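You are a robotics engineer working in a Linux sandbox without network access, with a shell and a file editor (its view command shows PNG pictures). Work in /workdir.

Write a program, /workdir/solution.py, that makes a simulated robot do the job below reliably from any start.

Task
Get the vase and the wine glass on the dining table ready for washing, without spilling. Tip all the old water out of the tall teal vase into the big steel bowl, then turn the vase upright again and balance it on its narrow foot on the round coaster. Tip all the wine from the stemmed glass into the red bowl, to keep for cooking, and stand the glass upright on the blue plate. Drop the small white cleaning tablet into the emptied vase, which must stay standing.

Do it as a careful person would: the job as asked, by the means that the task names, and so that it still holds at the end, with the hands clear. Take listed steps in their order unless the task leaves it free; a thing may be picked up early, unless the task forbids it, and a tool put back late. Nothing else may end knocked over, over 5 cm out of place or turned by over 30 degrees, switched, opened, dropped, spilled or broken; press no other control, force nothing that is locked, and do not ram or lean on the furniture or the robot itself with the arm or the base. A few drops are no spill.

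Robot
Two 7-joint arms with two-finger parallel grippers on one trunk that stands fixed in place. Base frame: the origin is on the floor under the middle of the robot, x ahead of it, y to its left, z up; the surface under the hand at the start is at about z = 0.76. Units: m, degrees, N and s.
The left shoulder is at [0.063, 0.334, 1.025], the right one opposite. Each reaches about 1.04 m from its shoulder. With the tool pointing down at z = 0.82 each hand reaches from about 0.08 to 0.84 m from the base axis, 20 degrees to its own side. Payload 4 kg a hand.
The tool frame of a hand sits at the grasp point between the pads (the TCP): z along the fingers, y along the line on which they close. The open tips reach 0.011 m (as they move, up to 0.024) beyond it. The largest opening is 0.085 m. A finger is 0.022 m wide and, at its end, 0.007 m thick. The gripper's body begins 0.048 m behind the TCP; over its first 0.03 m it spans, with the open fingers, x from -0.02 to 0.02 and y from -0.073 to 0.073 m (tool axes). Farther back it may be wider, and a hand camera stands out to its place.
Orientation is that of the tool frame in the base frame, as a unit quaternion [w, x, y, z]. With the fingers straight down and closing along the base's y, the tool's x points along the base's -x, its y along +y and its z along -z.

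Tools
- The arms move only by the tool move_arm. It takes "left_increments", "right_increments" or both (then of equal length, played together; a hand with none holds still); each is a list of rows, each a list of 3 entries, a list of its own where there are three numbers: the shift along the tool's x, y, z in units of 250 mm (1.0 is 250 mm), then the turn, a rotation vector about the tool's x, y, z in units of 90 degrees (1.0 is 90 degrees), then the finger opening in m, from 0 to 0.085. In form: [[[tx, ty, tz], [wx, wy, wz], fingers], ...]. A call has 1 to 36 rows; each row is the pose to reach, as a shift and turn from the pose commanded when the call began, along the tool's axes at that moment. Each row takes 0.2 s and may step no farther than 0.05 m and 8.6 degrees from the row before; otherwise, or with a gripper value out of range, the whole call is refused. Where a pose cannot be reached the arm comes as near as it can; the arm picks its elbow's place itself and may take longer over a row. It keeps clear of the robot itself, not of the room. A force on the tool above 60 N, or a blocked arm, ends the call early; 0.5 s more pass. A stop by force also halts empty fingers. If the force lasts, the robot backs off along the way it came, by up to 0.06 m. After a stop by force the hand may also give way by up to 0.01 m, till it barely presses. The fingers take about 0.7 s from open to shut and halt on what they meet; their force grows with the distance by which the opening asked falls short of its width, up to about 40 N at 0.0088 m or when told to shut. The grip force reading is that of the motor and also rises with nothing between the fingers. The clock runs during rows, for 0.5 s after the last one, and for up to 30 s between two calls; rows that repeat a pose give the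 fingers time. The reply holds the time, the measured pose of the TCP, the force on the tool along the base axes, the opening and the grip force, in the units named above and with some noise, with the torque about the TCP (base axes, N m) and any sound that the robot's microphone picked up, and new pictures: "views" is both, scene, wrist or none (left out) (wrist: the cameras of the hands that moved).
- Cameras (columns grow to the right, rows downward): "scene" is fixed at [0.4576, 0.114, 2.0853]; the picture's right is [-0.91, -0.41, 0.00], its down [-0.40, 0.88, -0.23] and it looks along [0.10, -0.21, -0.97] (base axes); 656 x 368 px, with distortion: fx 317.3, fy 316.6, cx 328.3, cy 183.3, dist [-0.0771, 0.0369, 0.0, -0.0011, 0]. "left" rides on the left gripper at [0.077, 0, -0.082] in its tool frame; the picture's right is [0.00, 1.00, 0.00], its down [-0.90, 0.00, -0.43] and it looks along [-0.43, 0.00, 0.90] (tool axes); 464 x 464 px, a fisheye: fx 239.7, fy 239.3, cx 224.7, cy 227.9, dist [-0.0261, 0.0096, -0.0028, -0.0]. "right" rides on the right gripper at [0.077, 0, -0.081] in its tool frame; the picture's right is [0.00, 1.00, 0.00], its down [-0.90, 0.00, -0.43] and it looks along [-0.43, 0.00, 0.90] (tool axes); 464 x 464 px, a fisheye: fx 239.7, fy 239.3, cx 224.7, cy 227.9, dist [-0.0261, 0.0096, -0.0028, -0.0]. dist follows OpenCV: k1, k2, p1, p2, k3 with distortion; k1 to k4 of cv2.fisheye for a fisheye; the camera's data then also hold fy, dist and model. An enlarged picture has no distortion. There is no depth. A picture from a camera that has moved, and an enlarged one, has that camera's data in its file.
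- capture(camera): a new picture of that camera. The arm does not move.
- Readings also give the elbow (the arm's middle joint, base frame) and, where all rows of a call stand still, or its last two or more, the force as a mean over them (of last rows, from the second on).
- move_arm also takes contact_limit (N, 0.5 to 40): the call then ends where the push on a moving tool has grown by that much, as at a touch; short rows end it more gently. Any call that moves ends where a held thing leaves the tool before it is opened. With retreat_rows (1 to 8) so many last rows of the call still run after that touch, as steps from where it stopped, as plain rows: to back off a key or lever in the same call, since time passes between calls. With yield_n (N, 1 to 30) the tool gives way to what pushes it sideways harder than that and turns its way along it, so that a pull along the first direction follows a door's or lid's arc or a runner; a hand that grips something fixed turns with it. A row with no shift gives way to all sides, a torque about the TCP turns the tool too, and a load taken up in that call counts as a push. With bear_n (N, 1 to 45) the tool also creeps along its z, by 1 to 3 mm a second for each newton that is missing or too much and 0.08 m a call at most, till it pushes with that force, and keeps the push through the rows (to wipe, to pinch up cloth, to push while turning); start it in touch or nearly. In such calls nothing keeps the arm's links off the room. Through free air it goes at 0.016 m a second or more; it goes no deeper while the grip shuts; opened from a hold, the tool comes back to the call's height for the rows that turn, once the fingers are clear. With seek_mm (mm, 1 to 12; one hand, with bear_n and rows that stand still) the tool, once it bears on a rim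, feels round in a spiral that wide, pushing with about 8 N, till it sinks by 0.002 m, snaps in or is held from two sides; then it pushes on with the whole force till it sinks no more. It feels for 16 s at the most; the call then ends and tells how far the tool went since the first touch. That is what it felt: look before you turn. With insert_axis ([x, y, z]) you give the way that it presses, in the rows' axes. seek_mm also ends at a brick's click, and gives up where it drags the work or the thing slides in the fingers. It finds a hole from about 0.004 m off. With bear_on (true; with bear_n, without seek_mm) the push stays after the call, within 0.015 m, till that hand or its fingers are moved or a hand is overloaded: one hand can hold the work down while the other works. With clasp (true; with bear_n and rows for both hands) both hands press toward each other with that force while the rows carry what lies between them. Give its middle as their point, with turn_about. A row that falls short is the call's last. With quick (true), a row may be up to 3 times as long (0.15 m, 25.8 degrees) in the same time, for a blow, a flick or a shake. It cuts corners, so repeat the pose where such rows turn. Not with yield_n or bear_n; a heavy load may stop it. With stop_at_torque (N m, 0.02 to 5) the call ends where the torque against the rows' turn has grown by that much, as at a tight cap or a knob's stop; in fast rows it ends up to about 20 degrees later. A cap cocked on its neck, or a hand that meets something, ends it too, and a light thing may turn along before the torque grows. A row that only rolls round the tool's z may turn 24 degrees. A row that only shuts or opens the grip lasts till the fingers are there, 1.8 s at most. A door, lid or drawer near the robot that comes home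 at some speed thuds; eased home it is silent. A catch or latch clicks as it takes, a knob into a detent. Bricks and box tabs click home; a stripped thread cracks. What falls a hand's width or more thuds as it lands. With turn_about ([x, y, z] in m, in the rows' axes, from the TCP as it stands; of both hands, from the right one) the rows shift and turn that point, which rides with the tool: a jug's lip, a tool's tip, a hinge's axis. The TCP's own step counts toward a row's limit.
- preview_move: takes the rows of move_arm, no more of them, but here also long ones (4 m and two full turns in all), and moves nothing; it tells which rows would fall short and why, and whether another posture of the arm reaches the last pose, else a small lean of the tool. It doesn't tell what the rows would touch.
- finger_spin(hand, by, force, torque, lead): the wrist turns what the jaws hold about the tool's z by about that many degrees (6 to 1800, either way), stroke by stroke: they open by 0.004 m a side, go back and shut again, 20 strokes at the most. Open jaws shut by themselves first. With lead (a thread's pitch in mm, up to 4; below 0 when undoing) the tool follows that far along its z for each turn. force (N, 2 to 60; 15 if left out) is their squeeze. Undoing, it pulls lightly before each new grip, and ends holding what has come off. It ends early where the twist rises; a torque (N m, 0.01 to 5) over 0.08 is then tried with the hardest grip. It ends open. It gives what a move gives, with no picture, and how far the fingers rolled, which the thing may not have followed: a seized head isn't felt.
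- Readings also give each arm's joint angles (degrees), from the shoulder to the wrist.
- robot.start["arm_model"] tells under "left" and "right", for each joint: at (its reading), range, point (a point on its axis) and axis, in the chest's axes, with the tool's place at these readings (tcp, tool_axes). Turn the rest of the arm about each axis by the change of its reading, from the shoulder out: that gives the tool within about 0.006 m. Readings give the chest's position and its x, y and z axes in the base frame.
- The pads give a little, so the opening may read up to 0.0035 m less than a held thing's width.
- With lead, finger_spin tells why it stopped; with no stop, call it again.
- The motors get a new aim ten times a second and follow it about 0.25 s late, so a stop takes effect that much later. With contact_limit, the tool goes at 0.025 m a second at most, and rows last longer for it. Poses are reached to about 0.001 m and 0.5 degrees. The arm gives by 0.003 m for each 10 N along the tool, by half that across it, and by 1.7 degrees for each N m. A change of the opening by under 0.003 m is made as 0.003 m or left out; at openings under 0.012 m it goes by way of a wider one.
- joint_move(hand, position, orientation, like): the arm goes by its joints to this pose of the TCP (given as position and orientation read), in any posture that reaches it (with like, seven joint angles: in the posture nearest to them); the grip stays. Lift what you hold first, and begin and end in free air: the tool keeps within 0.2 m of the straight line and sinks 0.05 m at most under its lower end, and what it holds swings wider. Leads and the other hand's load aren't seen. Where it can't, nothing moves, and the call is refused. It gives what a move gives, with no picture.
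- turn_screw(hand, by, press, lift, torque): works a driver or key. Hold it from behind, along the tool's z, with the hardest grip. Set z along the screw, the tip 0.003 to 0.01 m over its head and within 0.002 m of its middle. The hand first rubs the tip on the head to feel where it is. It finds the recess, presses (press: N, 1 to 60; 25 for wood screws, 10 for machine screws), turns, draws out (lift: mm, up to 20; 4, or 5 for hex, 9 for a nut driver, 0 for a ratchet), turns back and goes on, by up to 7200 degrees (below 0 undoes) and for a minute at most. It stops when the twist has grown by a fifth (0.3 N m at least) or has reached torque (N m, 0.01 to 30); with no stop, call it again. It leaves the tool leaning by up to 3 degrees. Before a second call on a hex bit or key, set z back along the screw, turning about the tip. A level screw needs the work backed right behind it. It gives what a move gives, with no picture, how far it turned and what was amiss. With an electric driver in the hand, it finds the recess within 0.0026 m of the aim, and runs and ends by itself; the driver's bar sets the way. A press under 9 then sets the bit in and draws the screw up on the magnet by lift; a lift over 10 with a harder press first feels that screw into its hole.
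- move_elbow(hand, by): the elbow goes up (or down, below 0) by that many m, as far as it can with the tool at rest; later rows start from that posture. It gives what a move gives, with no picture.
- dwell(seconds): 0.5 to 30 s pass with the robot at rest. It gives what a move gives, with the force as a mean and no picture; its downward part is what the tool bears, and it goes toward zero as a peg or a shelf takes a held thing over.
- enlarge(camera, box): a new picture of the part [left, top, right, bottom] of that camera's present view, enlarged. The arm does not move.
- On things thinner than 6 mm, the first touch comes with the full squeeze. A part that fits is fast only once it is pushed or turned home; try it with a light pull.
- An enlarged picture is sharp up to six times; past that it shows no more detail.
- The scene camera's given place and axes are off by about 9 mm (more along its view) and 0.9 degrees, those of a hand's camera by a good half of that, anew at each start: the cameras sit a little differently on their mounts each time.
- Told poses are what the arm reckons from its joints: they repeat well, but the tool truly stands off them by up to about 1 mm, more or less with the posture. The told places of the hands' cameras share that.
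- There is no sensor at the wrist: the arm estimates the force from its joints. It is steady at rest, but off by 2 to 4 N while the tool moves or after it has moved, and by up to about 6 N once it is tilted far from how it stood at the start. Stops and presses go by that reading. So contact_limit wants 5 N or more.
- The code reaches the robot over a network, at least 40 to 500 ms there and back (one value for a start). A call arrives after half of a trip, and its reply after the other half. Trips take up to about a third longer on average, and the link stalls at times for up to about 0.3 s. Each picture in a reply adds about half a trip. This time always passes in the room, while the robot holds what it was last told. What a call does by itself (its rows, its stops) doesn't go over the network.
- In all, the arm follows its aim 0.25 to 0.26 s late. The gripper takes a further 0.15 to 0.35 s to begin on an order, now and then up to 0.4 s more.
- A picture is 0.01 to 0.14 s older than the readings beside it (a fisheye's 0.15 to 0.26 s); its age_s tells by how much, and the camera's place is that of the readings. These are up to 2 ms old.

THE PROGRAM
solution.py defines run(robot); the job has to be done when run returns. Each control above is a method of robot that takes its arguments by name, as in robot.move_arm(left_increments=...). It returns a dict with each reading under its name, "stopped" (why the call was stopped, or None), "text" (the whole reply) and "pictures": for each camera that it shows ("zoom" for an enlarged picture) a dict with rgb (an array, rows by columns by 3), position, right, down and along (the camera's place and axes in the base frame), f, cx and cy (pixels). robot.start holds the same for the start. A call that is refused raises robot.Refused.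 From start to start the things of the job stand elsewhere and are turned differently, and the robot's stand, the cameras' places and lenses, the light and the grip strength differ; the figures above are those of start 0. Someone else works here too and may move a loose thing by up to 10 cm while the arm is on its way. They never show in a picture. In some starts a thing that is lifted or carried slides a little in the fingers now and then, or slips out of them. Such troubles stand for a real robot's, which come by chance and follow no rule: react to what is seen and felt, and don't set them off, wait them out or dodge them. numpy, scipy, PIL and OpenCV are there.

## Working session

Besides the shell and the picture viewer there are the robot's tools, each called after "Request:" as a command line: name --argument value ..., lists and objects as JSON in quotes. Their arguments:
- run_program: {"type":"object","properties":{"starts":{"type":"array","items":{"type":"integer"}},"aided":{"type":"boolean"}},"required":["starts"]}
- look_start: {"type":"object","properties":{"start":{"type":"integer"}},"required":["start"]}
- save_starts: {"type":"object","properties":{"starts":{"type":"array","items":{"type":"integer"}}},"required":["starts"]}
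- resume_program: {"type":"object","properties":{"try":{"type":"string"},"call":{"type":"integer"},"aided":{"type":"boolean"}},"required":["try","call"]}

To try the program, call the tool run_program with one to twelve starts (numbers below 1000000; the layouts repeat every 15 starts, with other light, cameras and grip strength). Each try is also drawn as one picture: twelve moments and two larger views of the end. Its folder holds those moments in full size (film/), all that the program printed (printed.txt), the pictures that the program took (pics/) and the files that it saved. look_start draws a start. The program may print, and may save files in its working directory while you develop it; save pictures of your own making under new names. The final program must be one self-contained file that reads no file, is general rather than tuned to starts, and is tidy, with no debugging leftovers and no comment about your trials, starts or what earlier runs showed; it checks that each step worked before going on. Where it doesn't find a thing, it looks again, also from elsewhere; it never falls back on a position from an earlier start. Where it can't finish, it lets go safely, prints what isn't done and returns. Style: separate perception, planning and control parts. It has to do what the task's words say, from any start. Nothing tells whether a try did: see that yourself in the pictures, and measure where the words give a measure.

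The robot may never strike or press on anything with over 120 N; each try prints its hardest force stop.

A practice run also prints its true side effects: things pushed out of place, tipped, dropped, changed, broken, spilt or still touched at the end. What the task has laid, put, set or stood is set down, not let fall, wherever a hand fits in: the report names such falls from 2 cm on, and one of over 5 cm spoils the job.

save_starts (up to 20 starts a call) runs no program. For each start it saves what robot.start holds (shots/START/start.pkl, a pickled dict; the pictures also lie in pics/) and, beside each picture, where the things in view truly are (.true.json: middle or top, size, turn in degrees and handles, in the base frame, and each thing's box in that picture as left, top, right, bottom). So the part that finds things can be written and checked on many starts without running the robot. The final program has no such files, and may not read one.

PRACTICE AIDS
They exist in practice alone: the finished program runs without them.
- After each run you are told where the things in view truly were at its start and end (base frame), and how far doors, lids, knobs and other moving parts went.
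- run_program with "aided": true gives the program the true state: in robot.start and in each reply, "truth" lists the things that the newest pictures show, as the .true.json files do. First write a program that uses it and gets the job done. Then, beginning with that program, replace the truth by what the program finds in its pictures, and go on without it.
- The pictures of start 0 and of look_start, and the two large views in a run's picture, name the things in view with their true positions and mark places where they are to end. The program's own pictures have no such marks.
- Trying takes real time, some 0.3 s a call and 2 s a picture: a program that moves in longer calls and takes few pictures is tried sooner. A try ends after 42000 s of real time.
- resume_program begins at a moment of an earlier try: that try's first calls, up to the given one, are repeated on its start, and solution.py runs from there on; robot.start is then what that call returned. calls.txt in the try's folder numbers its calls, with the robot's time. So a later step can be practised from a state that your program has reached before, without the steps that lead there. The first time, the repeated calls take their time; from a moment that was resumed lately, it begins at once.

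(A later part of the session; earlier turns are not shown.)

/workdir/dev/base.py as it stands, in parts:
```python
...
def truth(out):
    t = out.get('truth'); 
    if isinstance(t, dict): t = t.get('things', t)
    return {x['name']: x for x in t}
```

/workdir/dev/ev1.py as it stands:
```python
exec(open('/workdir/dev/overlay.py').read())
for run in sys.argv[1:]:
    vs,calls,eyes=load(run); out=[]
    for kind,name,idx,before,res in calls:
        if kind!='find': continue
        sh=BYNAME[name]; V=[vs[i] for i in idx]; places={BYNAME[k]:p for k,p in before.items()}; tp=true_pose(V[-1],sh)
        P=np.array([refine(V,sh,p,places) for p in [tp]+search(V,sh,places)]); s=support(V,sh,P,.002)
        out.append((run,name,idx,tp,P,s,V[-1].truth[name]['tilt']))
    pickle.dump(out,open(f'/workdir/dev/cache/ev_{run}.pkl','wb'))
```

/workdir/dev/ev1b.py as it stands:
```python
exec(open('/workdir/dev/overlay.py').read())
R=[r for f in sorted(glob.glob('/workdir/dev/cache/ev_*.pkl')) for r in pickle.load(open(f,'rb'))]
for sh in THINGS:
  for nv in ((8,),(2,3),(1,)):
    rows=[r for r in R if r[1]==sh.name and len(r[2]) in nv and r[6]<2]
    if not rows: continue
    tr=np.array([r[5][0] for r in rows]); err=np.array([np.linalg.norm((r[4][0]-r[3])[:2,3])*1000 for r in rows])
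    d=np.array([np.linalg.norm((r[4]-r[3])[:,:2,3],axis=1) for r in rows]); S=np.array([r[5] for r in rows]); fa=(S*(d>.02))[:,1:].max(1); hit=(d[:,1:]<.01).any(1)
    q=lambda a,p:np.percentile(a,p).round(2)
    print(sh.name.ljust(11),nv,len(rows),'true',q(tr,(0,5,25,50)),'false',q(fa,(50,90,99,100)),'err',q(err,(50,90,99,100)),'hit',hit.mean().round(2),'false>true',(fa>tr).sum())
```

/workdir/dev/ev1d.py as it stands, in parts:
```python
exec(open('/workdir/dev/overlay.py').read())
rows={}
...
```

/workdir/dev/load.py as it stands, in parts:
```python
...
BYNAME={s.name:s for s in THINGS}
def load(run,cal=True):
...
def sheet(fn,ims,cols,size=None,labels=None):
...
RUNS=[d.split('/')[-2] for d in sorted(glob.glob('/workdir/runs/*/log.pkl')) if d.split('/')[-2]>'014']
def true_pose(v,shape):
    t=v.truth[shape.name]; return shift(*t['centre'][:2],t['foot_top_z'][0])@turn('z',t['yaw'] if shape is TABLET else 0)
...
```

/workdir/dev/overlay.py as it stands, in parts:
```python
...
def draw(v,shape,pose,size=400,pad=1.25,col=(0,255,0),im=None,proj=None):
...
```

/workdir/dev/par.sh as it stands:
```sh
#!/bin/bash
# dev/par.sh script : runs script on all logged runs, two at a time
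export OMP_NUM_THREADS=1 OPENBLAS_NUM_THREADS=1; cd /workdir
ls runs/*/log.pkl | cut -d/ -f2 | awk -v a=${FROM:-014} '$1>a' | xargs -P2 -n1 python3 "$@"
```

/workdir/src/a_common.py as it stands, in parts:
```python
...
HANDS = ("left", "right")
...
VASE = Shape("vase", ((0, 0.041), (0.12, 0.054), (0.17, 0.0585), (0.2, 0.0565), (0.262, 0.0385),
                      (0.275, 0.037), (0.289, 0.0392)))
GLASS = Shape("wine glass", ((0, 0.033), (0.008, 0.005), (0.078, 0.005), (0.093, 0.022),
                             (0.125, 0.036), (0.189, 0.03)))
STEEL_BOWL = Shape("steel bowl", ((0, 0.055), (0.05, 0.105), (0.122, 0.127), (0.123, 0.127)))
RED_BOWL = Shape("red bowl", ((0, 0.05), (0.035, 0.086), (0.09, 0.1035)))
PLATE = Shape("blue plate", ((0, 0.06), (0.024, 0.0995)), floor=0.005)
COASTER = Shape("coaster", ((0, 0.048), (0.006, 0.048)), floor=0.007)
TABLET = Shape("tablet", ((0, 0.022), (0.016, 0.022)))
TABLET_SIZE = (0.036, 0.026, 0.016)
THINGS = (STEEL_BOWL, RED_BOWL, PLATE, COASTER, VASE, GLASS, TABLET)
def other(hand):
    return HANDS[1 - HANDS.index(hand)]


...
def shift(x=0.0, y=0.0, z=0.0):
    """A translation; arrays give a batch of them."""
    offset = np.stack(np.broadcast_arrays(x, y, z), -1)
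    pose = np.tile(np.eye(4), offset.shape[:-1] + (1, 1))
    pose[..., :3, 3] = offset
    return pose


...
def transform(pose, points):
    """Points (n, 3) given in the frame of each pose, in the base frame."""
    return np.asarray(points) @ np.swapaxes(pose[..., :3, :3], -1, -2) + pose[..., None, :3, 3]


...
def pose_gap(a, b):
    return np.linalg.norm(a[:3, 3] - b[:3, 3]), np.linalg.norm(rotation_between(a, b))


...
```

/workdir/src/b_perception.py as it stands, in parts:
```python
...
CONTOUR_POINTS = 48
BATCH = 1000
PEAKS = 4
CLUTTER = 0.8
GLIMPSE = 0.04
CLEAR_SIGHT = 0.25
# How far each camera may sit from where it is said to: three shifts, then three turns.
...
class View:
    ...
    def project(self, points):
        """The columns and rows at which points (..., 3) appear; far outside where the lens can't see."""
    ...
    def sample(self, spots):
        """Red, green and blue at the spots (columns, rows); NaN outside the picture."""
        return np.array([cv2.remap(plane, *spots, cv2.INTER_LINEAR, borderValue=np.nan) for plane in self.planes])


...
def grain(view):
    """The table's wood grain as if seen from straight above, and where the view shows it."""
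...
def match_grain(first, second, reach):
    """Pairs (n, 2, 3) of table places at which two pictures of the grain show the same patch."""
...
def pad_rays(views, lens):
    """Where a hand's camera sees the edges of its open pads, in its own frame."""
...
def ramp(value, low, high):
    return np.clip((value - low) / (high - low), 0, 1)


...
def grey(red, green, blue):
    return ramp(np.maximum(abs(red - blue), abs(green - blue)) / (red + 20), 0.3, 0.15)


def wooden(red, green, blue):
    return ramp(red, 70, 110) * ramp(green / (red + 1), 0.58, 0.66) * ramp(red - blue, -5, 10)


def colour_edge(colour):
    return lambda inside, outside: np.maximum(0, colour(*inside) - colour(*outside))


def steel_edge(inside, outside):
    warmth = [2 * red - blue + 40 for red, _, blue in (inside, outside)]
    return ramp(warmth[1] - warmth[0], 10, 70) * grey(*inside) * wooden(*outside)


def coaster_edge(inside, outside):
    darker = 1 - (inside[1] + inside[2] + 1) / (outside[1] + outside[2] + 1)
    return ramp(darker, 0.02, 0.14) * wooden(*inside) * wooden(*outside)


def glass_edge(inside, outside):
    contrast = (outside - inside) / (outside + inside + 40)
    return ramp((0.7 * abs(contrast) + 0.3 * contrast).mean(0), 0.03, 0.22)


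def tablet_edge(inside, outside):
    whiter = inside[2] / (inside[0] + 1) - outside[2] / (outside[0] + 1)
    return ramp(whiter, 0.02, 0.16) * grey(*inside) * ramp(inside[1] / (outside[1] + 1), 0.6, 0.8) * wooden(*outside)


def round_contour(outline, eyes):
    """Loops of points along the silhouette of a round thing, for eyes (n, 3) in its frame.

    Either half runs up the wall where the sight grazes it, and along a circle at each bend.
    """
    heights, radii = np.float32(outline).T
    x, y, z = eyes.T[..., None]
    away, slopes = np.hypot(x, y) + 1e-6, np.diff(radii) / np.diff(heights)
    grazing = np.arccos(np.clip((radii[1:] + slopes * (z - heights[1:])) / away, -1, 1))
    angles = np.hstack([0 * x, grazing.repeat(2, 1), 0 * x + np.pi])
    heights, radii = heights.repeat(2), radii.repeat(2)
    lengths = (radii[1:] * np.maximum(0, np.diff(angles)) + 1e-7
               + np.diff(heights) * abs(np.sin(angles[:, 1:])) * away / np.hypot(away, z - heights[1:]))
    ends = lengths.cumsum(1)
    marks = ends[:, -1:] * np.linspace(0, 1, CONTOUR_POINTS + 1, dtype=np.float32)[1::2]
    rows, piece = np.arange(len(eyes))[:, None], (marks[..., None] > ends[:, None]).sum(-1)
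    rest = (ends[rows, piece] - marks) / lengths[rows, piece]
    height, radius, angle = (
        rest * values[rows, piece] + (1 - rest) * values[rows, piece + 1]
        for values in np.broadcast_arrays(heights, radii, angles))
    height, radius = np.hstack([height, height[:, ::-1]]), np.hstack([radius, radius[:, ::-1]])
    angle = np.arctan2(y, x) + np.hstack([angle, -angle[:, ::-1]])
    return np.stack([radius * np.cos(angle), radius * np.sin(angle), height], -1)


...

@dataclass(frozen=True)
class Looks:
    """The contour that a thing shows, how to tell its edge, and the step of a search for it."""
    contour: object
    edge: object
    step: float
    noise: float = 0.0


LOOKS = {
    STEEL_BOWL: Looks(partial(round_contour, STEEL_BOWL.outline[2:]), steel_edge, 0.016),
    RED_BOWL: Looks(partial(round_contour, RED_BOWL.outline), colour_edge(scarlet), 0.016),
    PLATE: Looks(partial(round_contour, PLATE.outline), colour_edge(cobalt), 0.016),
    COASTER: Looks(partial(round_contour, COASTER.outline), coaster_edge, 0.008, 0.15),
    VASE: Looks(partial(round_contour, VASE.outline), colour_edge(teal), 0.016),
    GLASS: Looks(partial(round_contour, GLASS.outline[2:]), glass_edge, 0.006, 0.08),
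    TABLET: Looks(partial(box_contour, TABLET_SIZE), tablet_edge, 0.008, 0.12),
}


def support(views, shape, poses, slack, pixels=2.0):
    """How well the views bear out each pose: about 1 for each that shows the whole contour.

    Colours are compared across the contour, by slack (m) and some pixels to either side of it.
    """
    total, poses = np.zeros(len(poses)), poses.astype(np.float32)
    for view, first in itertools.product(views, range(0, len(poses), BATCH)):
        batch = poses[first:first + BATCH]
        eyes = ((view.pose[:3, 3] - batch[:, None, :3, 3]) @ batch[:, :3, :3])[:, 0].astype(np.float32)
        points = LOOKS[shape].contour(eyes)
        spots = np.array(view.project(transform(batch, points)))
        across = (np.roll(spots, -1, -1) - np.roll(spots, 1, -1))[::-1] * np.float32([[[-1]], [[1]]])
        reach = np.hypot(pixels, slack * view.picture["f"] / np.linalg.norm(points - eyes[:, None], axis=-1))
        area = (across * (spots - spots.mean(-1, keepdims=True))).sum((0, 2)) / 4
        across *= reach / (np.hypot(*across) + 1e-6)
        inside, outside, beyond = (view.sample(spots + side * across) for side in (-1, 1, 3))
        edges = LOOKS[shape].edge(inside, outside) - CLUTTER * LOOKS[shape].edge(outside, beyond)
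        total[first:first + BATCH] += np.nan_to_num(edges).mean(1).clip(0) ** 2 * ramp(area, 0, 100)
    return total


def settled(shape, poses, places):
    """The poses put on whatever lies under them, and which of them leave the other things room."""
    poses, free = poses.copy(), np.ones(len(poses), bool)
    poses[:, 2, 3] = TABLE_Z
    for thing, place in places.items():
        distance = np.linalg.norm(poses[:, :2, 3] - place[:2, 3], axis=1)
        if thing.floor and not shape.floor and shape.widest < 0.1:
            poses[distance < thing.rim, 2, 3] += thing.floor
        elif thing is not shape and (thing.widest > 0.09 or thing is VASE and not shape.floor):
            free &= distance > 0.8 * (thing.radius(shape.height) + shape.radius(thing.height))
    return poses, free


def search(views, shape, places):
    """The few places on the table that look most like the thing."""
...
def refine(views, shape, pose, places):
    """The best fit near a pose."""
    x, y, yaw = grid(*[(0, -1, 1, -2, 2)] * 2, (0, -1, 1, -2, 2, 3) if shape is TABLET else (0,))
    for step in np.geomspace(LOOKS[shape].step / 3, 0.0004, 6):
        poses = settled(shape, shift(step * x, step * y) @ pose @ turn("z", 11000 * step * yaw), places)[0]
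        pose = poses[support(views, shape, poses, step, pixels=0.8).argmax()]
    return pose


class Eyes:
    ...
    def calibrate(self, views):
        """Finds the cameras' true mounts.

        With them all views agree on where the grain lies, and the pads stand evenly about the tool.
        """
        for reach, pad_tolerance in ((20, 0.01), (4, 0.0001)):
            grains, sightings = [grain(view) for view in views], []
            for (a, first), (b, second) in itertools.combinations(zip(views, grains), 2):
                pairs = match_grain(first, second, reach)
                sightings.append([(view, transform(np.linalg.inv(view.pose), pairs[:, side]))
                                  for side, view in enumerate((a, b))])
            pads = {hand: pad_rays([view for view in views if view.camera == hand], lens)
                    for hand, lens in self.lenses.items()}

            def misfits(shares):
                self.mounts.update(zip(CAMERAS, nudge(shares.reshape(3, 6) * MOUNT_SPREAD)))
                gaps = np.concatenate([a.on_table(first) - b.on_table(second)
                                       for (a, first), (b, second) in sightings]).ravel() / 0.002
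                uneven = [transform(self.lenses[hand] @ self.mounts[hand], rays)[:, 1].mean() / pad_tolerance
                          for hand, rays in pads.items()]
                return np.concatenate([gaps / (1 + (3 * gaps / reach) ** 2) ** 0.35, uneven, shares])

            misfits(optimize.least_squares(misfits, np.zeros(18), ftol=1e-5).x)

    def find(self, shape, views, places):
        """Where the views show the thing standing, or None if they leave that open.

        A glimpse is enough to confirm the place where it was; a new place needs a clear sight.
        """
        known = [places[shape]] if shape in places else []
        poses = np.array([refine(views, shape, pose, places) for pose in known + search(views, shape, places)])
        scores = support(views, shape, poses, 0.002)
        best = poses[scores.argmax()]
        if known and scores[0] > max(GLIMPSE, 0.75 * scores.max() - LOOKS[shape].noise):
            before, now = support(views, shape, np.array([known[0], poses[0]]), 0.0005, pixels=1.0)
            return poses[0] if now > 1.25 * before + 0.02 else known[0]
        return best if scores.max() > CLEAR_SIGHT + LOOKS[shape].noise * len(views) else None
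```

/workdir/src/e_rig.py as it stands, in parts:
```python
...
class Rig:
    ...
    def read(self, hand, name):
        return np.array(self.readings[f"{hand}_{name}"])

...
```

```bash
cd /workdir && python3 - <<'E'
s=open('/workdir/src/b_perception.py').read()
s=s[:s.index('        known = [places[shape]] if')]+'''        looks, known = LOOKS[shape], places.get(shape, np.eye(4))
        poses = np.array([known] + [refine(views, shape, pose, places)
                                    for pose in (known, *search(views, shape, places))])
        jumps = np.linalg.norm((poses - known)[:, :2, 3], axis=1) > 0.015
        scores = (support(views, shape, poses, 0.002) + support(views, shape, poses, 0.0005, pixels=1.0)) / 2
        scores -= jumps * looks.noise * len(views)
        best = scores.argmax() if scores.max() > looks.inertia * scores[0] else 0
        return poses[best] if scores[best] > (CLEAR_SIGHT if jumps[best] else GLIMPSE) else None
'''
old=s[s.index('@dataclass(frozen=True)\nclass Looks'):s.index('def support(')]
s=s.replace(old,'''@dataclass(frozen=True)
class Looks:
    """How a thing is told in a picture.

    step is that of a search for it, noise the support that a view gives by chance, and inertia
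    the factor by which a new place must beat the known one.
    """
    contour: object
    edge: object
    step: float = 0.016
    noise: float = 0.02
    inertia: float = 1.15


LOOKS = {
    STEEL_BOWL: Looks(partial(round_contour, STEEL_BOWL.outline[2:]), steel_edge, inertia=1.4),
    RED_BOWL: Looks(partial(round_contour, RED_BOWL.outline), colour_edge(scarlet), inertia=1.4),
    PLATE: Looks(partial(round_contour, PLATE.outline), colour_edge(cobalt), inertia=1.4),
    COASTER: Looks(partial(round_contour, COASTER.outline), coaster_edge, step=0.008, noise=0.06, inertia=2),
    VASE: Looks(partial(round_contour, VASE.outline), colour_edge(teal)),
    GLASS: Looks(partial(round_contour, GLASS.outline[2:]), glass_edge, step=0.006, noise=0.06),
    TABLET: Looks(partial(box_contour, TABLET_SIZE), tablet_edge, step=0.008, noise=0.08),
}


''').replace('GLIMPSE = 0.04','GLIMPSE = 0.05').replace('CLEAR_SIGHT = 0.25','CLEAR_SIGHT = 0.2')
open('/workdir/src/b_perception.py','w').write(s)
E
cat > dev/ev3.py <<'E'
"""the known place is put off the truth: is the move noticed?"""
exec(open('/workdir/dev/overlay.py').read())
for run in sys.argv[1:]:
    vs,calls,eyes=load(run); out=[]; rng=np.random.default_rng(1)
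    for kind,name,idx,before,res in calls:
        if kind!='find' or len(idx)==8: continue
        sh=BYNAME[name]; V=[vs[i] for i in idx]; tp=true_pose(V[-1],sh)
        if V[-1].truth[name]['tilt']>1: continue
        if len(V)==1: V.append([v for v in vs[:idx[0]] if v.camera==other(V[0].camera)][-1])
        if sh is COASTER and pose_gap(tp,true_pose(V[-1],VASE))[0]<.03: continue
        for d in (0,.012,.025,.05,.1):
            places={BYNAME[k]:p for k,p in before.items()}; a=rng.uniform(0,7); places[sh]=shift(d*np.cos(a),d*np.sin(a))@tp
            r=eyes.find(sh,V,places); out.append((run,name,idx,d,None if r is None else np.linalg.norm((r-tp)[:2,3])))
    pickle.dump(out,open(f'/workdir/dev/cache/ev3_{run}.pkl','wb'))
E
cat > dev/ev3b.py <<'E'
exec(open('/workdir/dev/overlay.py').read())
R=[r for f in sorted(glob.glob('/workdir/dev/cache/ev3_*.pkl')) for r in pickle.load(open(f,'rb'))]
for sh in THINGS:
    for d in (0,.012,.025,.05,.1):
        rows=[r for r in R if r[1]==sh.name and r[3]==d]; e=np.array([r[4] for r in rows if r[4] is not None])*1000
        print(sh.name.ljust(10),d,len(rows),'none',len(rows)-len(e),'err',np.percentile(e,(50,90,100)).round(1),[(r[0][9:],r[2][0],round(r[4]*1000)) for r in rows if r[4] and r[4]>(.015 if sh.widest>.09 else .008)][:8])
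E
dev/par.sh dev/ev3.py 2>&1 | tail; python3 dev/ev3b.py
```

```text
steel bowl 0 147 none 0 err [0. 0. 0.] []
steel bowl 0.012 147 none 2 err [3.5 4.8 8.6] []
steel bowl 0.025 147 none 2 err [3.4 4.8 6.4] []
steel bowl 0.05 147 none 3 err [3.6 5.  8.6] []
steel bowl 0.1 147 none 3 err [3.6 5.  8.6] []
red bowl   0 146 none 0 err [0. 0. 0.] []
red bowl   0.012 146 none 0 err [1.9 2.7 3.6] []
red bowl   0.025 146 none 2 err [1.8 2.7 3.5] []
red bowl   0.05 146 none 2 err [1.9 2.7 3.5] []
red bowl   0.1 146 none 2 err [1.9 2.7 3.5] []
blue plate 0 137 none 0 err [0. 0. 0.] []
blue plate 0.012 137 none 0 err [ 2.6  4.8 10.5] []
blue plate 0.025 137 none 0 err [ 2.6  4.8 10.4] []
blue plate 0.05 137 none 0 err [ 2.6  4.8 10.4] []
blue plate 0.1 137 none 0 err [ 2.6  4.8 10.4] []
coaster    0 45 none 1 err [0.  0.  4.4] []
coaster    0.012 45 none 5 err [ 1.8  4.6 12. ] [('0', 13, 12)]
coaster    0.025 45 none 20 err [ 1.1 11.1 39.1] [('12', 24, 15), ('1', 24, 33), ('13', 21, 39)]
coaster    0.05 45 none 21 err [ 1.   4.8 50. ] [('1', 24, 50), ('4', 16, 50)]
coaster    0.1 45 none 19 err [  1.2 102.7 245.4] [('40', 21, 108), ('0', 13, 98), ('0', 24, 245), ('13', 24, 200)]
vase       0 176 none 0 err [0.  0.  7.5] []
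vase       0.012 176 none 1 err [1.2 2.5 8.9] [('1', 8, 9), ('1', 12, 9)]
vase       0.025 176 none 3 err [1.2 2.7 8.9] [('1', 8, 9), ('1', 11, 9), ('1', 12, 9)]
vase       0.05 176 none 3 err [1.2 2.6 8.9] [('1', 8, 9), ('1', 11, 9), ('1', 12, 9)]
vase       0.1 176 none 3 err [1.2 2.6 8.9] [('1', 8, 9), ('1', 11, 9), ('1', 12, 9)]
wine glass 0 132 none 2 err [0.  3.  8.8] [('12', 24, 9), ('12', 27, 9), ('12', 32, 9), ('12', 33, 9), ('12', 34, 8)]
wine glass 0.012 132 none 3 err [1.3 3.6 8.7] [('12', 24, 8), ('12', 27, 9), ('12', 32, 9), ('12', 33, 9), ('12', 34, 8)]
wine glass 0.025 132 none 17 err [1.3 4.1 8.8] [('12', 24, 9), ('12', 27, 9), ('12', 32, 9), ('12', 33, 9), ('12', 34, 8)]
wine glass 0.05 132 none 15 err [ 1.3  4.4 57.3] [('12', 13, 50), ('12', 24, 9), ('12', 27, 9), ('12', 32, 9), ('12', 33, 9), ('12', 34, 8), ('5', 32, 57)]
wine glass 0.1 132 none 17 err [1.3 4.1 8.8] [('12', 24, 9), ('12', 27, 9), ('12', 32, 9), ('12', 33, 9), ('12', 34, 8)]
tablet     0 159 none 1 err [0.  1.4 5.6] []
tablet     0.012 159 none 1 err [1.3 2.3 5.7] []
tablet     0.025 159 none 3 err [1.2 2.2 5.6] []
tablet     0.05 159 none 3 err [1.2 2.2 5.6] []
tablet     0.1 159 none 3 err [1.2 2.2 5.6] []
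```

```bash
cd /workdir && cat > /tmp/half.py <<'E'
exec(open('/workdir/dev/overlay.py').read())
src=open('/workdir/src/b_perception.py').read().replace('(4, 0.0001)','(4, 0.01)'); exec(src)
for run in RUNS[:5]:
    o=[]
    for d in (-.5,0,.5):
        vs,calls,eyes=load(run,False)
        for v in vs[:8]: v.picture['cx']+=d; v.picture['cy']+=d
        eyes.calibrate(vs[:8])
        G=[grain(v) for v in vs[:8]]; res=np.concatenate([np.linalg.norm(np.subtract(*match_grain(a,b,4).transpose(1,0,2)),axis=1) for a,b in itertools.combinations(G,2)])
        o.append(f"{d}: "+' '.join(f"{transform(eyes.lenses[h]@eyes.mounts[h],pad_rays([v for v in vs[:8] if v.camera==h],eyes.lenses[h]))[:,1].mean()*1000:.1f}" for h in HANDS)+f' res {np.mean(np.minimum(res,.003))*1000:.3f}')
    print(run,*o,sep=' | ')
E
python3 /tmp/half.py
```

```text
014_start12 | -0.5: 0.7 0.8 res 1.485 | 0: 0.8 0.9 res 1.491 | 0.5: 0.9 1.1 res 1.535
014_start40 | -0.5: 1.4 1.6 res 1.282 | 0: 1.7 1.6 res 1.274 | 0.5: 1.9 1.8 res 1.312
015_start0 | -0.5: 1.3 1.5 res 1.298 | 0: 1.3 1.5 res 1.294 | 0.5: 1.4 1.6 res 1.341
015_start1 | -0.5: 0.4 2.3 res 1.321 | 0: 0.5 2.3 res 1.321 | 0.5: 0.5 2.3 res 1.360
015_start13 | -0.5: 1.4 1.2 res 1.349 | 0: 1.6 1.2 res 1.328 | 0.5: 1.7 1.1 res 1.346
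```

```bash
cd /workdir && python3 - <<'E'
exec(open('dev/overlay.py').read())
ims=[];lab=[]
for run in RUNS:
    vs,calls,eyes=load(run); C=[c for c in calls if c[:2]==('find','coaster') and len(c[2])==3 and pose_gap(true_pose(vs[c[2][0]],COASTER),true_pose(vs[c[2][0]],VASE))[0]>.03]
    for c in (C[0],C[1],C[-2],C[-1]):
        V=[vs[i] for i in c[2]]; T=true_pose(V[0],COASTER); free=max(V[:2],key=lambda v:v.readings[v.camera+'_opening'])
        for v in (free,V[2]): ims.append(draw(v,COASTER,T,170,2.2)); lab.append(f'{run[9:]} {v.index} {support([v],COASTER,T[None],.002)[0]:.2f}')
    for i in (5,6): ims.append(draw(vs[i],COASTER,T,170,2.2)); lab.append(f'{i} {support([vs[i]],COASTER,T[None],.002)[0]:.2f}')
vs,_,_=load('015_start1')
for i in (8,9,11,12,5): ims.append(draw(vs[i],VASE,true_pose(vs[i],VASE),170)); lab.append(i)
vs,_,_=load('014_start12')
for i in (24,26,27,30,32): ims.append(draw(vs[i],GLASS,true_pose(vs[i],GLASS),170)); lab.append(i)
sheet('dev/s1.png',ims,10,None,lab)
E
```

```text
(no output)
```

View /workdir/dev/s1.png

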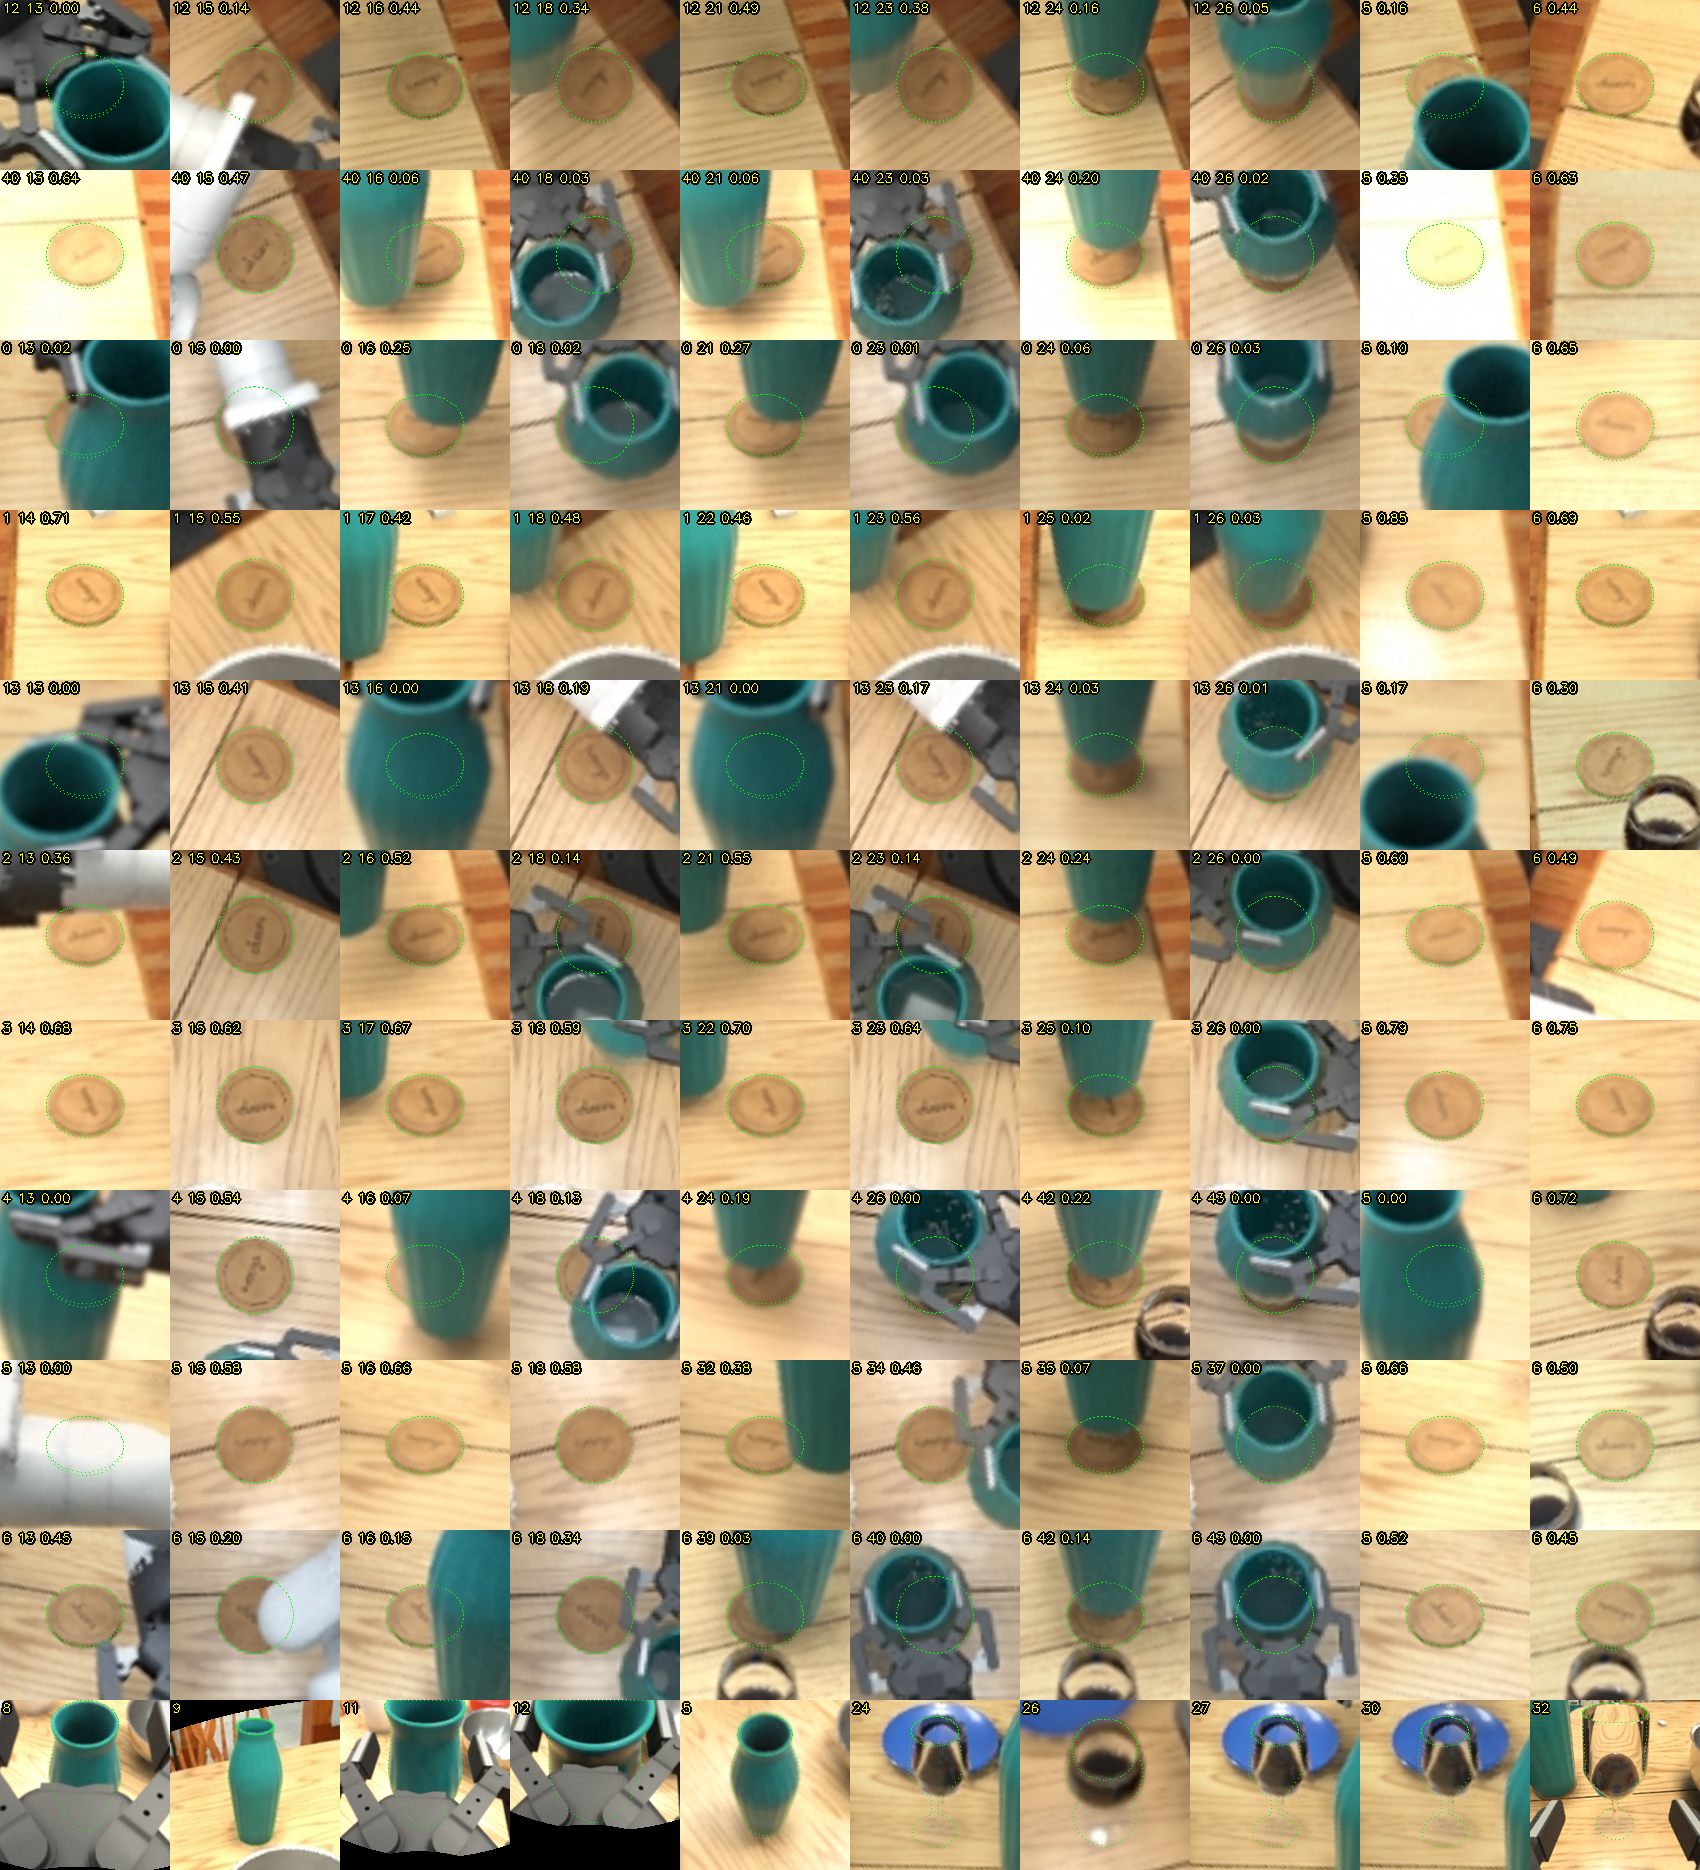

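```bash
cd /workdir && python3 - <<'E'
s=open('/workdir/src/b_perception.py').read()
old=s[s.index('def wooden('):s.index('def round_contour(')]
s=s.replace(old,'''def wooden(red, green, blue):
    return ramp(red, 50, 80) * ramp(green / (red + 1), 0.56, 0.64) * ramp(red - blue, -5, 10)


# Each of these tells, up to 1, how much four colours across a contour look like a thing's edge.

def colour_edge(colour, deep, inside, outside, beyond):
    return np.maximum(0, colour(*inside) - colour(*outside))


def steel_edge(deep, inside, outside, beyond):
    warmer = 2 * (outside[0] - inside[0]) - (outside[2] - inside[2])
    return ramp(warmer, 10, 70) * grey(*inside) * grey(*deep) * wooden(*outside)


def coaster_edge(deep, inside, outside, beyond):
    steps = np.diff(np.log([green + blue + 10 for _, green, blue in (deep, inside, outside, beyond)]), axis=0)
    shadow = np.clip((steps[0] + steps[2]) / 2, 0, None)
    return np.clip((steps[1] - shadow) / 0.12, -0.5, 1) * wooden(*inside) * wooden(*outside) * (1 - grey(*deep))


def glass_edge(deep, inside, outside, beyond):
    contrasts = np.array([(b - a) / (a + b + 40) for a, b in ((inside, outside), (outside, beyond))])
    edge, clutter = ramp((0.7 * abs(contrasts) + 0.3 * contrasts).mean(1), 0.03, 0.22)
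    return edge - 0.8 * clutter


def tablet_edge(deep, inside, outside, beyond):
    paleness = np.array([blue / (red + 1) for red, _, blue in (inside, outside, beyond)])
    edge, glare = ramp(-np.diff(paleness, axis=0), 0.02, 0.16)
    return (edge - 0.8 * glare) * grey(*inside) * ramp(inside[1] / (outside[1] + 1), 0.6, 0.8) * wooden(*outside)


''')
old=s[s.index('def support('):s.index('def settled(')]
s=s.replace(old,'''def agreement(view, shape, poses, slack, pixels):
    """How well a view bears out each pose: about 1 where it shows the whole contour.

    Colours are compared across the contour, by slack (m) and some pixels to either side of it.
    """
    poses = poses.astype(np.float32)
    eyes = ((view.pose[:3, 3] - poses[:, None, :3, 3]) @ poses[:, :3, :3])[:, 0].astype(np.float32)
    points = LOOKS[shape].contour(eyes)
    spots = np.array(view.project(transform(poses, points)))
    across = (np.roll(spots, -1, -1) - np.roll(spots, 1, -1))[::-1] * np.float32([[[-1]], [[1]]])
    area = (across * (spots - spots.mean(-1, keepdims=True))).sum((0, 2)) / 4
    reach = np.hypot(pixels, slack * view.picture["f"] / np.linalg.norm(points - eyes[:, None], axis=-1))
    across *= reach / (np.hypot(*across) + 1e-6)
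    edges = LOOKS[shape].edge(*(view.sample(spots + side * across) for side in (-3, -1, 1, 3)))
    return np.nan_to_num(edges).mean(1).clip(0) ** 2 * ramp(area, 0, 100)


def support(views, shape, poses, slack=0.002):
    """How sure the views make it that the thing is at each pose."""
    batches = np.array_split(poses, 1 + len(poses) // 1000)
    return np.concatenate([sum(agreement(view, shape, batch, slack, 2.0) for view in views) for batch in batches])


def fit(views, shape, poses, slack=0.0005):
    """How exactly each of some neighbouring poses fits the views; near ones count most."""
    middle = transform(poses[0], [(0, 0, shape.height / 2)])
    return sum(agreement(view, shape, poses, slack, 1.0) / np.sum((view.pose[:3, 3] - middle) ** 2) for view in views)


''')
s=s.replace("pose = poses[support(views, shape, poses, step, pixels=0.8).argmax()]","pose = poses[fit(views, shape, poses, step).argmax()]")
s=s.replace('BATCH = 1000\n','').replace('CLUTTER = 0.8\n','')
s=s[:s.index('        looks, known = LOOKS[shape]')]+'''        looks, known = LOOKS[shape], places.get(shape, np.eye(4))
        poses = np.array([known] + [refine(views, shape, pose, places)
                                    for pose in (known, *search(views, shape, places))])
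        jumps = np.linalg.norm((poses - known)[:, :2, 3], axis=1) > 0.015
        scores = support(views, shape, poses) - jumps * looks.noise * len(views)
        if jumps[scores.argmax()]:
            return poses[scores.argmax()] if scores.max() > CLEAR_SIGHT else None
        if scores.max() < GLIMPSE + looks.noise:
            return None
        fits = fit(views, shape, poses[~jumps])
        return poses[~jumps][fits.argmax()] if fits.max() > looks.inertia * fits[0] else known
'''
s=s.replace('GLIMPSE = 0.05','GLIMPSE = 0.06')
open('/workdir/src/b_perception.py','w').write(s)
E
dev/par.sh dev/ev1.py; sed -i "s/and r\[6\]<2\]/and r[6]<2 and (sh is not COASTER or r[2][0]<26)]/" dev/ev1b.py; python3 dev/ev1b.py; dev/par.sh dev/ev3.py 2>&1 | tail; python3 dev/ev3b.py
```

```text
Traceback (most recent call last):
  File "/workdir/dev/ev3.py", line 2, in <module>
    exec(open('/workdir/dev/overlay.py').read())
    ~~~~^^^^^^^^^^^^^^^^^^^^^^^^^^^^^^^^^^^^^^^^
  File "<string>", line 1, in <module>
  File "<string>", line 3, in <module>
  File "/workdir/src/b_perception.py", line 213, in <module>
    RED_BOWL: Looks(partial(round_contour, RED_BOWL.outline), colour_edge(scarlet), inertia=1.4),
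                                                              ~~~~~~~~~~~^^^^^^^^^
TypeError: colour_edge() missing 4 required positional arguments: 'deep', 'inside', 'outside', and 'beyond'Traceback (most recent call last):
  File "/workdir/dev/ev1.py", line 1, in <module>
    exec(open('/workdir/dev/overlay.py').read())
    ~~~~^^^^^^^^^^^^^^^^^^^^^^^^^^^^^^^^^^^^^^^^
  File "<string>", line 1, in <module>
  File "<string>", line 3, in <module>
  File "/workdir/src/b_perception.py", line 213, in <module>
    RED_BOWL: Looks(partial(round_contour, RED_BOWL.outline), colour_edge(scarlet), inertia=1.4),
                                                              ~~~~~~~~~~~^^^^^^^^^
TypeError: colour_edge() missing 4 required positional arguments: 'deep', 'inside', 'outside', and 'beyond'
Traceback (most recent call last):
  File "/workdir/dev/ev1.py", line 1, in <module>
    exec(open('/workdir/dev/overlay.py').read())
    ~~~~^^^^^^^^^^^^^^^^^^^^^^^^^^^^^^^^^^^^^^^^
  File "<string>", line 1, in <module>
  File "<string>", line 3, in <module>
  File "/workdir/src/b_perception.py", line 213, in <module>
    RED_BOWL: Looks(partial(round_contour, RED_BOWL.outline), colour_edge(scarlet), inertia=1.4),
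                                                              ~~~~~~~~~~~^^^^^^^^^
TypeError: colour_edge() missing 4 required positional arguments: 'deep', 'inside', 'outside', and 'beyond'
Traceback (most recent call last):
  File "/workdir/dev/ev1.py", line 1, in <module>
    exec(open('/workdir/dev/overlay.py').read())
    ~~~~^^^^^^^^^^^^^^^^^^^^^^^^^^^^^^^^^^^^^^^^
  File "<string>", line 1, in <module>
  File "<string>", line 3, in <module>
  File "/workdir/src/b_perception.py", line 213, in <module>
    RED_BOWL: Looks(partial(round_contour, RED_BOWL.outline), colour_edge(scarlet), inertia=1.4),
                                                              ~~~~~~~~~~~^^^^^^^^^
TypeError: colour_edge() missing 4 required positional arguments: 'deep', 'inside', 'outside', and 'beyond'
Traceback (most recent call last):
  File "/workdir/dev/ev1.py", line 1, in <module>
    exec(open('/workdir/dev/overlay.py').read())
    ~~~~^^^^^^^^^^^^^^^^^^^^^^^^^^^^^^^^^^^^^^^^
  File "<string>", line 1, in <module>
  File "<string>", line 3, in <module>
  File "/workdir/src/b_perception.py", line 213, in <module>
    RED_BOWL: Looks(partial(round_contour, RED_BOWL.outline), colour_edge(scarlet), inertia=1.4),
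                                                              ~~~~~~~~~~~^^^^^^^^^
TypeError: colour_edge() missing 4 required positional arguments: 'deep', 'inside', 'outside', and 'beyond'
Traceback (most recent call last):
  File "/workdir/dev/ev1.py", line 1, in <module>
    exec(open('/workdir/dev/overlay.py').read())
    ~~~~^^^^^^^^^^^^^^^^^^^^^^^^^^^^^^^^^^^^^^^^
  File "<string>", line 1, in <module>
  File "<string>", line 3, in <module>
  File "/workdir/src/b_perception.py", line 213, in <module>
    RED_BOWL: Looks(partial(round_contour, RED_BOWL.outline), colour_edge(scarlet), inertia=1.4),
                                                              ~~~~~~~~~~~^^^^^^^^^
TypeError: colour_edge() missing 4 required positional arguments: 'deep', 'inside', 'outside', and 'beyond'
Traceback (most recent call last):
  File "/workdir/dev/ev1.py", line 1, in <module>
    exec(open('/workdir/dev/overlay.py').read())
    ~~~~^^^^^^^^^^^^^^^^^^^^^^^^^^^^^^^^^^^^^^^^
  File "<string>", line 1, in <module>
  File "<string>", line 3, in <module>
  File "/workdir/src/b_perception.py", line 213, in <module>
    RED_BOWL: Looks(partial(round_contour, RED_BOWL.outline), colour_edge(scarlet), inertia=1.4),
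                                                              ~~~~~~~~~~~^^^^^^^^^
TypeError: colour_edge() missing 4 required positional arguments: 'deep', 'inside', 'outside', and 'beyond'
Traceback (most recent call last):
  File "/workdir/dev/ev1.py", line 1, in <module>
    exec(open('/workdir/dev/overlay.py').read())
    ~~~~^^^^^^^^^^^^^^^^^^^^^^^^^^^^^^^^^^^^^^^^
  File "<string>", line 1, in <module>
  File "<string>", line 3, in <module>
  File "/workdir/src/b_perception.py", line 213, in <module>
    RED_BOWL: Looks(partial(round_contour, RED_BOWL.outline), colour_edge(scarlet), inertia=1.4),
                                                              ~~~~~~~~~~~^^^^^^^^^
TypeError: colour_edge() missing 4 required positional arguments: 'deep', 'inside', 'outside', and 'beyond'
Traceback (most recent call last):
  File "/workdir/dev/ev1.py", line 1, in <module>
    exec(open('/workdir/dev/overlay.py').read())
    ~~~~^^^^^^^^^^^^^^^^^^^^^^^^^^^^^^^^^^^^^^^^
  File "<string>", line 1, in <module>
  File "<string>", line 3, in <module>
  File "/workdir/src/b_perception.py", line 213, in <module>
    RED_BOWL: Looks(partial(round_contour, RED_BOWL.outline), colour_edge(scarlet), inertia=1.4),
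                                                              ~~~~~~~~~~~^^^^^^^^^
TypeError: colour_edge() missing 4 required positional arguments: 'deep', 'inside', 'outside', and 'beyond'
Traceback (most recent call last):
  File "/workdir/dev/ev1.py", line 1, in <module>
    exec(open('/workdir/dev/overlay.py').read())
    ~~~~^^^^^^^^^^^^^^^^^^^^^^^^^^^^^^^^^^^^^^^^
  File "<string>", line 1, in <module>
  File "<string>", line 3, in <module>
  File "/workdir/src/b_perception.py", line 213, in <module>
    RED_BOWL: Looks(partial(round_contour, RED_BOWL.outline), colour_edge(scarlet), inertia=1.4),
                                                              ~~~~~~~~~~~^^^^^^^^^
TypeError: colour_edge() missing 4 required positional arguments: 'deep', 'inside', 'outside', and 'beyond'
Traceback (most recent call last):
  File "/workdir/dev/ev1.py", line 1, in <module>
    exec(open('/workdir/dev/overlay.py').read())
    ~~~~^^^^^^^^^^^^^^^^^^^^^^^^^^^^^^^^^^^^^^^^
  File "<string>", line 1, in <module>
  File "<string>", line 3, in <module>
  File "/workdir/src/b_perception.py", line 213, in <module>
    RED_BOWL: Looks(partial(round_contour, RED_BOWL.outline), colour_edge(scarlet), inertia=1.4),
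                                                              ~~~~~~~~~~~^^^^^^^^^
TypeError: colour_edge() missing 4 required positional arguments: 'deep', 'inside', 'outside', and 'beyond'
Traceback (most recent call last):
  File "/workdir/dev/ev1b.py", line 1, in <module>
    exec(open('/workdir/dev/overlay.py').read())
    ~~~~^^^^^^^^^^^^^^^^^^^^^^^^^^^^^^^^^^^^^^^^
  File "<string>", line 1, in <module>
  File "<string>", line 3, in <module>
  File "/workdir/src/b_perception.py", line 213, in <module>
    RED_BOWL: Looks(partial(round_contour, RED_BOWL.outline), colour_edge(scarlet), inertia=1.4),
                                                              ~~~~~~~~~~~^^^^^^^^^
TypeError: colour_edge() missing 4 required positional arguments: 'deep', 'inside', 'outside', and 'beyond'
Traceback (most recent call last):
  File "/workdir/dev/ev3b.py", line 1, in <module>
    exec(open('/workdir/dev/overlay.py').read())
    ~~~~^^^^^^^^^^^^^^^^^^^^^^^^^^^^^^^^^^^^^^^^
  File "<string>", line 1, in <module>
  File "<string>", line 3, in <module>
  File "/workdir/src/b_perception.py", line 213, in <module>
    RED_BOWL: Looks(partial(round_contour, RED_BOWL.outline), colour_edge(scarlet), inertia=1.4),
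                                                              ~~~~~~~~~~~^^^^^^^^^
TypeError: colour_edge() missing 4 required positional arguments: 'deep', 'inside', 'outside', and 'beyond'
```

```bash
cd /workdir && sed -i -E 's/colour_edge\((scarlet|cobalt|teal)\)/partial(colour_edge, \1)/' src/b_perception.py && sed -i 's/python3 "\$@"$/python3 "$@" 2>\&1 | tail -${N:-12}/' dev/par.sh && dev/par.sh dev/ev1.py; python3 dev/ev1b.py; dev/par.sh dev/ev3.py; python3 dev/ev3b.py | grep -v -e ' 0.012 ' -e ' 0.05 '
```

```text
steel bowl  (8,) 10 true [4.7  5.18 5.78 5.97] false [0. 0. 0. 0.] err [2.84 3.41 4.4  4.51] hit 1.0 false>true 0
steel bowl  (2, 3) 147 true [0.15 0.64 1.77 1.96] false [0.   0.   0.15 0.2 ] err [2.85 4.67 7.27 8.35] hit 1.0 false>true 0
red bowl    (8,) 10 true [3.68 4.05 4.88 5.5 ] false [0. 0. 0. 0.] err [1.85 2.38 2.89 2.95] hit 1.0 false>true 0
red bowl    (2, 3) 146 true [0.06 0.76 1.41 1.83] false [0.   0.02 0.35 0.96] err [ 1.51  3.67 10.43 10.49] hit 1.0 false>true 0
blue plate  (8,) 10 true [5.49 5.55 5.71 6.42] false [0. 0. 0. 0.] err [2.17 3.21 3.44 3.46] hit 1.0 false>true 0
blue plate  (2, 3) 137 true [0.3  0.5  1.   1.59] false [0.   0.14 0.27 0.4 ] err [ 3.02  6.39  7.96 10.51] hit 1.0 false>true 0
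coaster     (8,) 10 true [4.05 4.17 5.18 6.  ] false [0.6  0.76 0.87 0.88] err [1.07 1.57 1.83 1.86] hit 1.0 false>true 0
coaster     (2, 3) 39 true [0.05 0.13 0.42 0.72] false [0.11 0.24 0.33 0.34] err [2.08 4.47 5.7  5.82] hit 0.95 false>true 3
vase        (8,) 10 true [2.22 2.36 2.53 2.7 ] false [0.   0.21 0.47 0.5 ] err [0.99 1.78 2.83 2.94] hit 1.0 false>true 0
vase        (2, 3) 116 true [0.33 0.63 0.91 1.12] false [0.16 0.29 0.53 0.59] err [1.17 2.52 8.2  8.21] hit 1.0 false>true 0
vase        (1,) 60 true [0.09 0.14 0.18 0.22] false [0.02 0.05 0.08 0.12] err [1.27 3.15 4.38 4.59] hit 1.0 false>true 0
wine glass  (8,) 10 true [3.57 3.68 4.2  4.48] false [0.41 0.59 0.59 0.59] err [0.9  1.29 1.47 1.49] hit 1.0 false>true 0
wine glass  (2, 3) 100 true [0.04 0.27 0.59 0.82] false [0.16 0.24 0.26 0.29] err [1.5  3.72 8.55 8.7 ] hit 0.97 false>true 5
wine glass  (1,) 32 true [0.07 0.14 0.24 0.29] false [0.05 0.08 0.12 0.13] err [2.6  6.04 6.79 6.87] hit 1.0 false>true 0
tablet      (8,) 10 true [3.14 3.49 4.48 5.41] false [0.4  0.68 0.84 0.86] err [1.49 3.36 3.38 3.39] hit 1.0 false>true 0
tablet      (2, 3) 137 true [0.   0.55 1.17 1.45] false [0.08 0.22 0.36 0.46] err [1.58 3.5  6.08 9.08] hit 0.99 false>true 1
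tablet      (1,) 22 true [0.65 0.65 0.79 0.89] false [0.04 0.12 0.16 0.16] err [1.09 1.75 2.01 2.04] hit 1.0 false>true 0
steel bowl 0 147 none 0 err [0.  2.3 7.4] []
steel bowl 0.025 147 none 1 err [2.6 4.3 6.2] []
steel bowl 0.1 147 none 1 err [2.8 4.4 6.3] []
red bowl   0 146 none 1 err [0.  0.  5.8] []
red bowl   0.025 146 none 2 err [1.4 3.9 9.9] []
red bowl   0.1 146 none 2 err [1.4 3.9 9.9] []
blue plate 0 137 none 0 err [ 0.   3.4 10.5] []
blue plate 0.025 137 none 0 err [ 3.1  7.  10.4] []
blue plate 0.1 137 none 0 err [ 3.1  7.1 10.5] []
coaster    0 45 none 3 err [0.  0.  5.6] []
coaster    0.025 45 none 13 err [2.  4.1 5.6] []
coaster    0.1 45 none 13 err [2.  4.1 5.6] []
vase       0 176 none 0 err [0.  2.3 8.2] [('12', 38, 8), ('12', 43, 8), ('12', 52, 8)]
vase       0.025 176 none 0 err [1.1 2.3 8.3] [('12', 38, 8), ('12', 43, 8), ('12', 49, 8)]
vase       0.1 176 none 0 err [1.2 2.3 8.1] [('12', 38, 8), ('12', 43, 8)]
wine glass 0 132 none 3 err [1.5 5.4 8.6] [('12', 24, 9), ('12', 27, 8), ('2', 49, 8)]
wine glass 0.025 132 none 17 err [ 1.6  6.1 19.4] [('12', 24, 9), ('12', 27, 8), ('5', 13, 14), ('5', 35, 19), ('5', 38, 12)]
wine glass 0.1 132 none 18 err [ 1.5  5.4 12.1] [('12', 24, 9), ('12', 27, 8), ('5', 38, 12)]
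tablet     0 159 none 1 err [1.4 3.3 6.1] []
tablet     0.025 159 none 3 err [1.5 3.3 6. ] []
tablet     0.1 159 none 3 err [1.5 3.3 6. ] []
```

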